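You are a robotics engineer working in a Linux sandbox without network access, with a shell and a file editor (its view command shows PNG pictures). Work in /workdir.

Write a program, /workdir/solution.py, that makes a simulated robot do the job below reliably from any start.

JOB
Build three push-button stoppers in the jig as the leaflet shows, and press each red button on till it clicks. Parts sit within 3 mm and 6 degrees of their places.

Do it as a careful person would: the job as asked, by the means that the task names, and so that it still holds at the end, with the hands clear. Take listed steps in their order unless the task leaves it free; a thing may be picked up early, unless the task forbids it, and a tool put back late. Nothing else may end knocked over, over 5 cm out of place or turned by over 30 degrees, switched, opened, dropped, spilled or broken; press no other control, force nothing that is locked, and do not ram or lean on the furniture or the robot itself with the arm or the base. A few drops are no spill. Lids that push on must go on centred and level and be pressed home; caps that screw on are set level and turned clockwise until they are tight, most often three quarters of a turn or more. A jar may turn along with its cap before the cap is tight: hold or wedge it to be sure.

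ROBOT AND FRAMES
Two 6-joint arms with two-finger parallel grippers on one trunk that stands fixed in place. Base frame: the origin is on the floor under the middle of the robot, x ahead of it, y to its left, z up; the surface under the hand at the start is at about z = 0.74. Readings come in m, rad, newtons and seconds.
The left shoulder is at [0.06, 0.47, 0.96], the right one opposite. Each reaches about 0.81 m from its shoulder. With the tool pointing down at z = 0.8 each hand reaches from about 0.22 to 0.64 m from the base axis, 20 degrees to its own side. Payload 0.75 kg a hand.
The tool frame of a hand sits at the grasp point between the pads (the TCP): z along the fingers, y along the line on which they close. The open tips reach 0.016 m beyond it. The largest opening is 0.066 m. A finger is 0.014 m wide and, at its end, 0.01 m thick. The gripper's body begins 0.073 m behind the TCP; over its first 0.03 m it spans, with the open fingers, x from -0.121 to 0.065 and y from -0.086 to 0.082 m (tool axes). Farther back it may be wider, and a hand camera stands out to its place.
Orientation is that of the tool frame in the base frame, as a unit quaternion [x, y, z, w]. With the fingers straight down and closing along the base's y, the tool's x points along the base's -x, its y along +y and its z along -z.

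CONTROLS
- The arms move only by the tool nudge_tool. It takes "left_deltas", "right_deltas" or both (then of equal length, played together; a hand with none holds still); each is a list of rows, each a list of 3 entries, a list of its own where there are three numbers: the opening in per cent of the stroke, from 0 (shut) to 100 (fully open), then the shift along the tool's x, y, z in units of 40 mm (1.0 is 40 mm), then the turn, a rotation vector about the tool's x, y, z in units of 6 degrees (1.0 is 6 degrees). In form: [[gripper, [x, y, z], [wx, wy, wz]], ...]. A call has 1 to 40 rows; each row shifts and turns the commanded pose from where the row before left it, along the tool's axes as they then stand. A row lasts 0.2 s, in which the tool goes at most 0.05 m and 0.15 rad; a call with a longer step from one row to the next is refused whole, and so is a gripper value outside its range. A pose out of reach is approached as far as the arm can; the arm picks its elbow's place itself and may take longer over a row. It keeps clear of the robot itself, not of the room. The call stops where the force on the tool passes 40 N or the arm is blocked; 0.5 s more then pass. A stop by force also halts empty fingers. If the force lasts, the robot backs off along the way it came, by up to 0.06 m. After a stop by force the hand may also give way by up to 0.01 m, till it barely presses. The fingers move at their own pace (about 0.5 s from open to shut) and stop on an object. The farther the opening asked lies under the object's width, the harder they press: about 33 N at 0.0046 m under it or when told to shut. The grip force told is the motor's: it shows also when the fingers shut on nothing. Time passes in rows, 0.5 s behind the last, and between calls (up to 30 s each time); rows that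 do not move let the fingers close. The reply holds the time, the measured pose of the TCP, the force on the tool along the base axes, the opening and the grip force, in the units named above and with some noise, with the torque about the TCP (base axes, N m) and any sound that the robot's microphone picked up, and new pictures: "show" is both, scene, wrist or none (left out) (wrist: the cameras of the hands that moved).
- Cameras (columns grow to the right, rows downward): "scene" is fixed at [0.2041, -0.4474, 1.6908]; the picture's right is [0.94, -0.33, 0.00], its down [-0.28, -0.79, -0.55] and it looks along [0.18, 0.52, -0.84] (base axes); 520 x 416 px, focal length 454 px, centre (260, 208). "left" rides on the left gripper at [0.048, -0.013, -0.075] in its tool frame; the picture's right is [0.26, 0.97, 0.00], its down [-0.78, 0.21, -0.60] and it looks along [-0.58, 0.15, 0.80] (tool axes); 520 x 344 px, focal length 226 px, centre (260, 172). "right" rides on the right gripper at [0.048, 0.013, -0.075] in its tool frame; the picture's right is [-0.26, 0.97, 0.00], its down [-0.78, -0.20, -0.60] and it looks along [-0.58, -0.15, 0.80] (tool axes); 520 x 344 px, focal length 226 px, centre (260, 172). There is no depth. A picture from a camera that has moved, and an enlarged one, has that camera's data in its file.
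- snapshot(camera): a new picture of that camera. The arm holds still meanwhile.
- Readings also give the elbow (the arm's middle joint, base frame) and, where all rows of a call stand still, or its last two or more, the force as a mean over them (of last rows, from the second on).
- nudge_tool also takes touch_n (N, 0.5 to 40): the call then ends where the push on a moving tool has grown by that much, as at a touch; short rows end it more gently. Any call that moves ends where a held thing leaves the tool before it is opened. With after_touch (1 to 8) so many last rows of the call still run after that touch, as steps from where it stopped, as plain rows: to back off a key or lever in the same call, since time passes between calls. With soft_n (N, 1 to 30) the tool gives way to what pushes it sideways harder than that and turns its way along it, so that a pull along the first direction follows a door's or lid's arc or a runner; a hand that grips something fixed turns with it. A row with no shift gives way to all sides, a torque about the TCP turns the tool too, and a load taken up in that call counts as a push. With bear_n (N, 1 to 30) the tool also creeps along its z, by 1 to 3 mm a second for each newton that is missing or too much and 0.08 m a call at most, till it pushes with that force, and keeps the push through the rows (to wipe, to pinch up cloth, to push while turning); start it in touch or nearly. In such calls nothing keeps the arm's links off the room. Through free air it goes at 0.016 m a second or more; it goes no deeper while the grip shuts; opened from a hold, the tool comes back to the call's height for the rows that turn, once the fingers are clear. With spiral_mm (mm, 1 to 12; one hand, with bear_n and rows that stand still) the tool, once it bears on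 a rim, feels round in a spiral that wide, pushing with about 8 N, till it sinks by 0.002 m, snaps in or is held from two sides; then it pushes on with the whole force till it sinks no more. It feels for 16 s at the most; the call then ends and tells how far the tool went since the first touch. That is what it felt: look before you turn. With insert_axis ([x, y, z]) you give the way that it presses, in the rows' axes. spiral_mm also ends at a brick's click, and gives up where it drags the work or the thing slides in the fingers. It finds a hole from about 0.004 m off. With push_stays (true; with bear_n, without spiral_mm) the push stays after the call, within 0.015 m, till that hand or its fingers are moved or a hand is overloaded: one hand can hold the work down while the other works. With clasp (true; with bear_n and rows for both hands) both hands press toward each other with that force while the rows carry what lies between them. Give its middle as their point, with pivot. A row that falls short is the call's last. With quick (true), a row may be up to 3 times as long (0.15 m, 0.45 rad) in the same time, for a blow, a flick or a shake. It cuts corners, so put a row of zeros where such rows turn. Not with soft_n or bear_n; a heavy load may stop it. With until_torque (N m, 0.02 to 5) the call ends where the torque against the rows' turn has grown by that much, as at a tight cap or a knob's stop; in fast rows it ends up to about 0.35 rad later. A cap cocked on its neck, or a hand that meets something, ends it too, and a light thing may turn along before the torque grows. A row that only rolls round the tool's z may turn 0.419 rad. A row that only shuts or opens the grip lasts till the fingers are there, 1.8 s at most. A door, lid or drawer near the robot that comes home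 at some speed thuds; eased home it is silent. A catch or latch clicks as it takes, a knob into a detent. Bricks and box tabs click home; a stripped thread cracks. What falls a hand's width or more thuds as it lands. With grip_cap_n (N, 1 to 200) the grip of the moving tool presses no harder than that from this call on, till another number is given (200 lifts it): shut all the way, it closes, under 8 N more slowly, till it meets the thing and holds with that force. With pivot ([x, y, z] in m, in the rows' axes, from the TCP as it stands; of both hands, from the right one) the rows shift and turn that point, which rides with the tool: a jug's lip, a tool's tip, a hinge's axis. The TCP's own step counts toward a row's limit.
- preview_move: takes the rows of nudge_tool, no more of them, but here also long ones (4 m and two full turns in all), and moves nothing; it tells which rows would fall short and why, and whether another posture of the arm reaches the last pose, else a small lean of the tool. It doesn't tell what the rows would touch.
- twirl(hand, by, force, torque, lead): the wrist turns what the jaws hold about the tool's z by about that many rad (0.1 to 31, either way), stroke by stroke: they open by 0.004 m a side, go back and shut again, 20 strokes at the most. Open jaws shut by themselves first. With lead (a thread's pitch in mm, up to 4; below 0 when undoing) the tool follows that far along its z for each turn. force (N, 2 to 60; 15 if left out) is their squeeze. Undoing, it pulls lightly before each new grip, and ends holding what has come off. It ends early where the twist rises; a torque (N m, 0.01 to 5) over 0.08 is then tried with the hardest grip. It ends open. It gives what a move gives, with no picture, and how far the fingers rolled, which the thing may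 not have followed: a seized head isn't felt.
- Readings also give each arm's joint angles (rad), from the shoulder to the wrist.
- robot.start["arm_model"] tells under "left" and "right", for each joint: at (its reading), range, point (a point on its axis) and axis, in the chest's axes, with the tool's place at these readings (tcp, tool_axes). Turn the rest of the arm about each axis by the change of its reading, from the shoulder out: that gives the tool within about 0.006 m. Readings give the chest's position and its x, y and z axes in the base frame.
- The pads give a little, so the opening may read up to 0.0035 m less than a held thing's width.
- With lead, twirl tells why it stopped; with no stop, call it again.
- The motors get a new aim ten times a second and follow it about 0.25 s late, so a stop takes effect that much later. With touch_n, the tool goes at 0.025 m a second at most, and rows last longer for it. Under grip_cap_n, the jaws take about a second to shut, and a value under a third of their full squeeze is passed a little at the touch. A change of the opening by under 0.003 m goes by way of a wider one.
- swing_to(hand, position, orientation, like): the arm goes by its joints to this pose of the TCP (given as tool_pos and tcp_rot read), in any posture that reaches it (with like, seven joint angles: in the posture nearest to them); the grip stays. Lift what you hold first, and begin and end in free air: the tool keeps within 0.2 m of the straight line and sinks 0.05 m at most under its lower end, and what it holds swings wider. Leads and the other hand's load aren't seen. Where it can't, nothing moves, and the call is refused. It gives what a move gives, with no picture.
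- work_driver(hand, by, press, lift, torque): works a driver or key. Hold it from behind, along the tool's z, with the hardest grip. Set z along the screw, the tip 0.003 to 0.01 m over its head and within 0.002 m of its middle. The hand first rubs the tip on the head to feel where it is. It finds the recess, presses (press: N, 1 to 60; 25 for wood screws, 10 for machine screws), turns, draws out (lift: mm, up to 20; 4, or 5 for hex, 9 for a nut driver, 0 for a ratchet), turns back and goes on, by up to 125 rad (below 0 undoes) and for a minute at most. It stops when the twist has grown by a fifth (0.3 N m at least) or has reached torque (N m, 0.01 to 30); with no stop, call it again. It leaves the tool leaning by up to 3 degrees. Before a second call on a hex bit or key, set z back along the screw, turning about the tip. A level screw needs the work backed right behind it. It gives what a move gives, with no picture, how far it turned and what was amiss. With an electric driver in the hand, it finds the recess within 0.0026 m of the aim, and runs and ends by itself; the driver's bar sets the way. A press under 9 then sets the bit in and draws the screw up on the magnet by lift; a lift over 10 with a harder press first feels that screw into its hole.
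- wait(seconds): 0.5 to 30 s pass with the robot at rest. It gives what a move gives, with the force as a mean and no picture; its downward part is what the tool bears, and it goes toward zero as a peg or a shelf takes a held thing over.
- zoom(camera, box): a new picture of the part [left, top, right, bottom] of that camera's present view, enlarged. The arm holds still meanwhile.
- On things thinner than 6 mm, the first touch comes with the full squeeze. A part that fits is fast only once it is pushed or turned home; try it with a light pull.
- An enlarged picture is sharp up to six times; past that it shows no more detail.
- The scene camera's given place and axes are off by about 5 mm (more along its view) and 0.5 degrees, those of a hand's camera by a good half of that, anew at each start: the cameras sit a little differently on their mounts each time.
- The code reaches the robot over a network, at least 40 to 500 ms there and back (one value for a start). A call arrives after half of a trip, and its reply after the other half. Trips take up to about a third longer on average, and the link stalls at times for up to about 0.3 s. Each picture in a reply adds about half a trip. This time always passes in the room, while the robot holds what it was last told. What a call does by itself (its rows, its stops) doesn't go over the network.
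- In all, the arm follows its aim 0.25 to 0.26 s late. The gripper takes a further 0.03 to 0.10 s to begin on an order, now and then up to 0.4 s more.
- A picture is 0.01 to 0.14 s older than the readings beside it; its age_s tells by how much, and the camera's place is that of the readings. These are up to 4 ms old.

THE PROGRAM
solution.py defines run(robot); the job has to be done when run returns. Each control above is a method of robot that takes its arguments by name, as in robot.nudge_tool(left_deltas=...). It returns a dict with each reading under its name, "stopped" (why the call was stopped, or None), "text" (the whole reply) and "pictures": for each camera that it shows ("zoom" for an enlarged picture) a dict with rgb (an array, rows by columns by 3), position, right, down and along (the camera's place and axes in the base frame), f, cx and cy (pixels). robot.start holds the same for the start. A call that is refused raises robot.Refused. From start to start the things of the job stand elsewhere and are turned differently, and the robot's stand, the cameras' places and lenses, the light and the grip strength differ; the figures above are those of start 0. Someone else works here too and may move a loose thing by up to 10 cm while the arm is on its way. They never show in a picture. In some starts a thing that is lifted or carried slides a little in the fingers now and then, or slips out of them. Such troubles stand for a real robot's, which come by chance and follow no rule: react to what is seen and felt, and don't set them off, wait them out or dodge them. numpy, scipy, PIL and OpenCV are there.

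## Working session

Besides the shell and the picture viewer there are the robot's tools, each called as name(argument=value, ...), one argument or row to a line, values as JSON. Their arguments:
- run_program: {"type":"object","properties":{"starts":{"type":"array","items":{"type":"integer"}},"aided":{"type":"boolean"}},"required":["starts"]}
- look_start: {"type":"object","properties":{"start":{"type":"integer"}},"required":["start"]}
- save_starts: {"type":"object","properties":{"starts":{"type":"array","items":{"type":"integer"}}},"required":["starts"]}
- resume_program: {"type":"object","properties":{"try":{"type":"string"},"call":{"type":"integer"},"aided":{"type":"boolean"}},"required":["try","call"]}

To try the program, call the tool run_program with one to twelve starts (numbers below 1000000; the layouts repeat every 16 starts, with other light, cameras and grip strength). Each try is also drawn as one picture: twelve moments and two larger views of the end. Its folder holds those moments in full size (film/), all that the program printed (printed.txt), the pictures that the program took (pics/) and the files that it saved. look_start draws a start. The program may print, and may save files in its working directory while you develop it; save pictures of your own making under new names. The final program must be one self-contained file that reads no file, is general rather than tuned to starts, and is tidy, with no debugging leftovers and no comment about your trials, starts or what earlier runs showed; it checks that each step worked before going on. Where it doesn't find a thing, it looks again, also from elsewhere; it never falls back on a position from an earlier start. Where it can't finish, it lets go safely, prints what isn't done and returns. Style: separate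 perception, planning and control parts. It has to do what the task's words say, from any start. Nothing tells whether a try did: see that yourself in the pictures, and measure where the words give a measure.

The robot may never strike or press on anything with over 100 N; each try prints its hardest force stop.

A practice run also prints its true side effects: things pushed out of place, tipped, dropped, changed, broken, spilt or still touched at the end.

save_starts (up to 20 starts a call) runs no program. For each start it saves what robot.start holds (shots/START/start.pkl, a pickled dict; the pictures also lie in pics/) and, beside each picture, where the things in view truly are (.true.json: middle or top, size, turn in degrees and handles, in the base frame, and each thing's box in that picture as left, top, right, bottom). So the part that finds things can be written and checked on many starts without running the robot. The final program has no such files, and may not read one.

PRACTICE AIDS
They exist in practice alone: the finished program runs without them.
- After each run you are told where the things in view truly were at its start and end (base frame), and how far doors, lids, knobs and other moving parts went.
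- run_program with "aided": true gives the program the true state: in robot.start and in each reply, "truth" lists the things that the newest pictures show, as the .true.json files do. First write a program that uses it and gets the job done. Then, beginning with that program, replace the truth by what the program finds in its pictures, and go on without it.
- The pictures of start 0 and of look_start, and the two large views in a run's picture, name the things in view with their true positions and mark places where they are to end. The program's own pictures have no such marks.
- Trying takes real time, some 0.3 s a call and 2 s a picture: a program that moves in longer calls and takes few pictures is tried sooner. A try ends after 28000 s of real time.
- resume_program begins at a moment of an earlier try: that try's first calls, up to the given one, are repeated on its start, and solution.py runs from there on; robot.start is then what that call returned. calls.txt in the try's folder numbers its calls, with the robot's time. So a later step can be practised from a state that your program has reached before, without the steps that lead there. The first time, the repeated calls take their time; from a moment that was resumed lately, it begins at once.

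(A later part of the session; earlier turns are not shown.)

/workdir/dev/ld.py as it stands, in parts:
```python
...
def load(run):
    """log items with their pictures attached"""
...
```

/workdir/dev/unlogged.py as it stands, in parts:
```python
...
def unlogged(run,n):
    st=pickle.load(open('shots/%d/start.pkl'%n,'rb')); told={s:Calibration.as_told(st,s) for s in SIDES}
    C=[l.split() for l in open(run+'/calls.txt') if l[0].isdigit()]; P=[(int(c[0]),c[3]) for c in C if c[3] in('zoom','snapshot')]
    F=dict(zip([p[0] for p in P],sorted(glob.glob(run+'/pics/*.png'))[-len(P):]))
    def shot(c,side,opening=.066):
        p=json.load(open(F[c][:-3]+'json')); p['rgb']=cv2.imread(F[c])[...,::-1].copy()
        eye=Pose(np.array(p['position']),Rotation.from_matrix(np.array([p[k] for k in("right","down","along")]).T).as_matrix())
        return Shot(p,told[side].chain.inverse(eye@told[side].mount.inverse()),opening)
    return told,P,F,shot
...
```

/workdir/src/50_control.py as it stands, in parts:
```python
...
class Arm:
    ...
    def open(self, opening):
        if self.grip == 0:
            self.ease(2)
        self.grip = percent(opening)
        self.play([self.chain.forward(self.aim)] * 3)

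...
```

View /workdir/tmp/a.png

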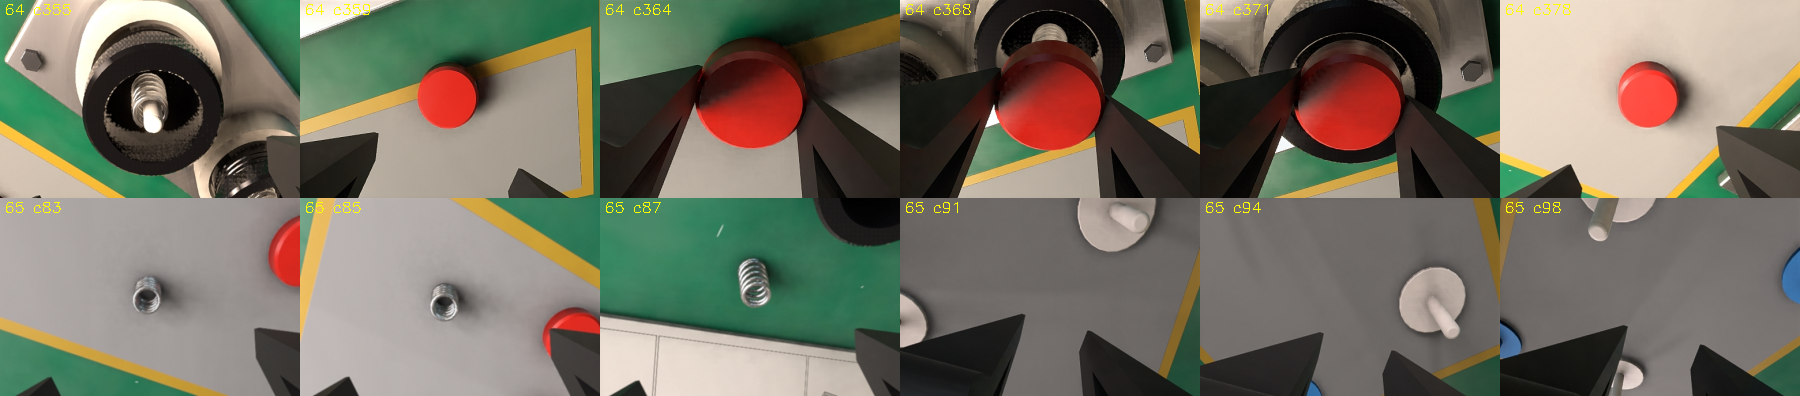

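```bash
cd /workdir; python3 - <<'E'
import glob,json,numpy as np,cv2
def pics(run):
    C=[l.split() for l in open(run+'/calls.txt') if l[0].isdigit()]; P=[(int(c[0]),c[3]) for c in C if c[3] in('zoom','snapshot')]
    return list(zip(P,sorted(glob.glob(run+'/pics/*.png'))[-len(P):]))
def aim(f,z):
    j=json.load(open(f[:-3]+'json')); h,w=cv2.imread(f).shape[:2]
    d=np.array(j['along'])+np.array(j['right'])*(w/2-j['cx'])/j['f']+np.array(j['down'])*(h/2-j['cy'])/j['f']
    p=np.array(j['position']); return np.round(p+d*(z-p[2])/d[2],3)
def tile(f,t):
    im=cv2.resize(cv2.imread(f),(260,172),interpolation=cv2.INTER_AREA); cv2.putText(im,t,(4,14),0,.5,(0,255,255),1); return im
Z=[(p,f) for p,f in pics('runs/054_start164') if p[1]=='zoom' and p[0]>=378]
for p,f in Z[:9]: print(p,aim(f,.746))
rows=[np.hstack([tile(f,'164 c%d'%p[0]) for p,f in Z[:6]])]
for a,b in ((163,164),(167,176)):
    rows.append(np.hstack([tile(f,'%d end'%n) for n in (a,b) for p,f in pics('runs/054_start%d'%n)[-3:]]))
cv2.imwrite('tmp/a.png',np.vstack(rows))
for n in (163,164,165,166,167,168,169,170,171,172,173,176):
    print(n,' '.join(l.split()[3][:2] for l in open('runs/054_start%d/calls.txt'%n).readlines()[-9:]))
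E
sed -n '379,388p' runs/054_start164/calls.txt
```

```text
(378, 'zoom') [ 0.406 -0.089  0.746]
(420, 'zoom') [ 0.38  -0.142  0.746]
(425, 'zoom') [ 0.382 -0.139  0.746]
(429, 'zoom') [0.441 0.093 0.746]
(432, 'zoom') [0.425 0.08  0.746]
(439, 'zoom') [0.546 0.029 0.746]
(444, 'zoom') [0.542 0.027 0.746]
(448, 'zoom') [0.463 0.079 0.746]
(451, 'zoom') [0.442 0.094 0.746]
163 nu sw nu nu nu sw zo zo zo
164 sw nu nu nu nu sw zo zo zo
165 nu sw nu nu nu sw zo zo zo
166 nu sw nu nu nu sw zo zo zo
167 nu sw nu nu nu sw zo zo zo
168 nu sw nu nu nu sw zo zo zo
169 nu sw nu nu nu sw zo zo zo
170 nu sw nu nu nu sw zo zo zo
171 nu sw nu nu nu sw zo zo zo
172 nu sw nu nu nu sw zo zo zo
173 sw nu nu nu nu sw zo zo zo
176 sw nu nu nu nu sw zo zo zo
379 640.7 s nudge_tool
380 641.7 s nudge_tool
381 643.3 s nudge_tool
382 645.4 s nudge_tool
383 646.4 s nudge_tool
384 647.8 s nudge_tool
385 649.4 s nudge_tool
386 652.0 s nudge_tool
387 652.8 s swing_to
388 658.0 s nudge_tool
```

View /workdir/tmp/a.png

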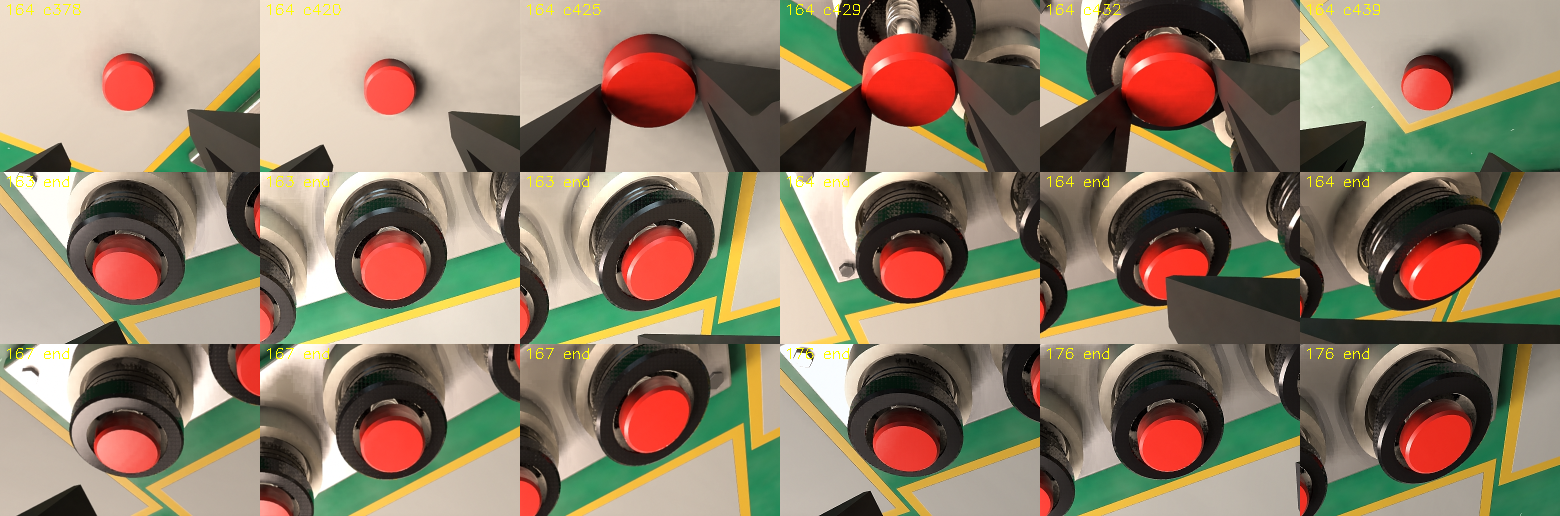

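```bash
cd /workdir; cmp solution.py runs/054_start176/solution.py && echo "same as tested"; python3 -m py_compile solution.py && echo compiles; grep -nE "^(import|from) " solution.py; echo "-- file access / aids:"; grep -nE "pickle|truth|imwrite|imread|np\.load|np\.save|[^._]open\(|os\.|sys\." solution.py; echo "-- talk of trials:"; grep -niE "debug|todo|practice|earlier run|start [0-9]|run [0-9]" solution.py; echo "-- prints:"; grep -n "print(" solution.py
```

```text
same as tested
compiles
7:from dataclasses import dataclass, field, replace
8:from itertools import combinations, cycle, permutations, product
10:import cv2
11:import numpy as np
12:from scipy.ndimage import maximum_filter
13:from scipy.optimize import least_squares
14:from scipy.spatial.transform import Rotation
-- file access / aids:
1185:    def open(self, opening):
-- talk of trials:
-- prints:
1390:                print(f"Could not set a {self.kind.name} right, as {setback}.")
1576:                print(f"Setback: {setback}.")
1617:            print(f"Stopped, as {setback}.")
1619:    print("Not done: " + "; ".join(undone) + "." if undone else "All three stoppers are built and clicked.")
```

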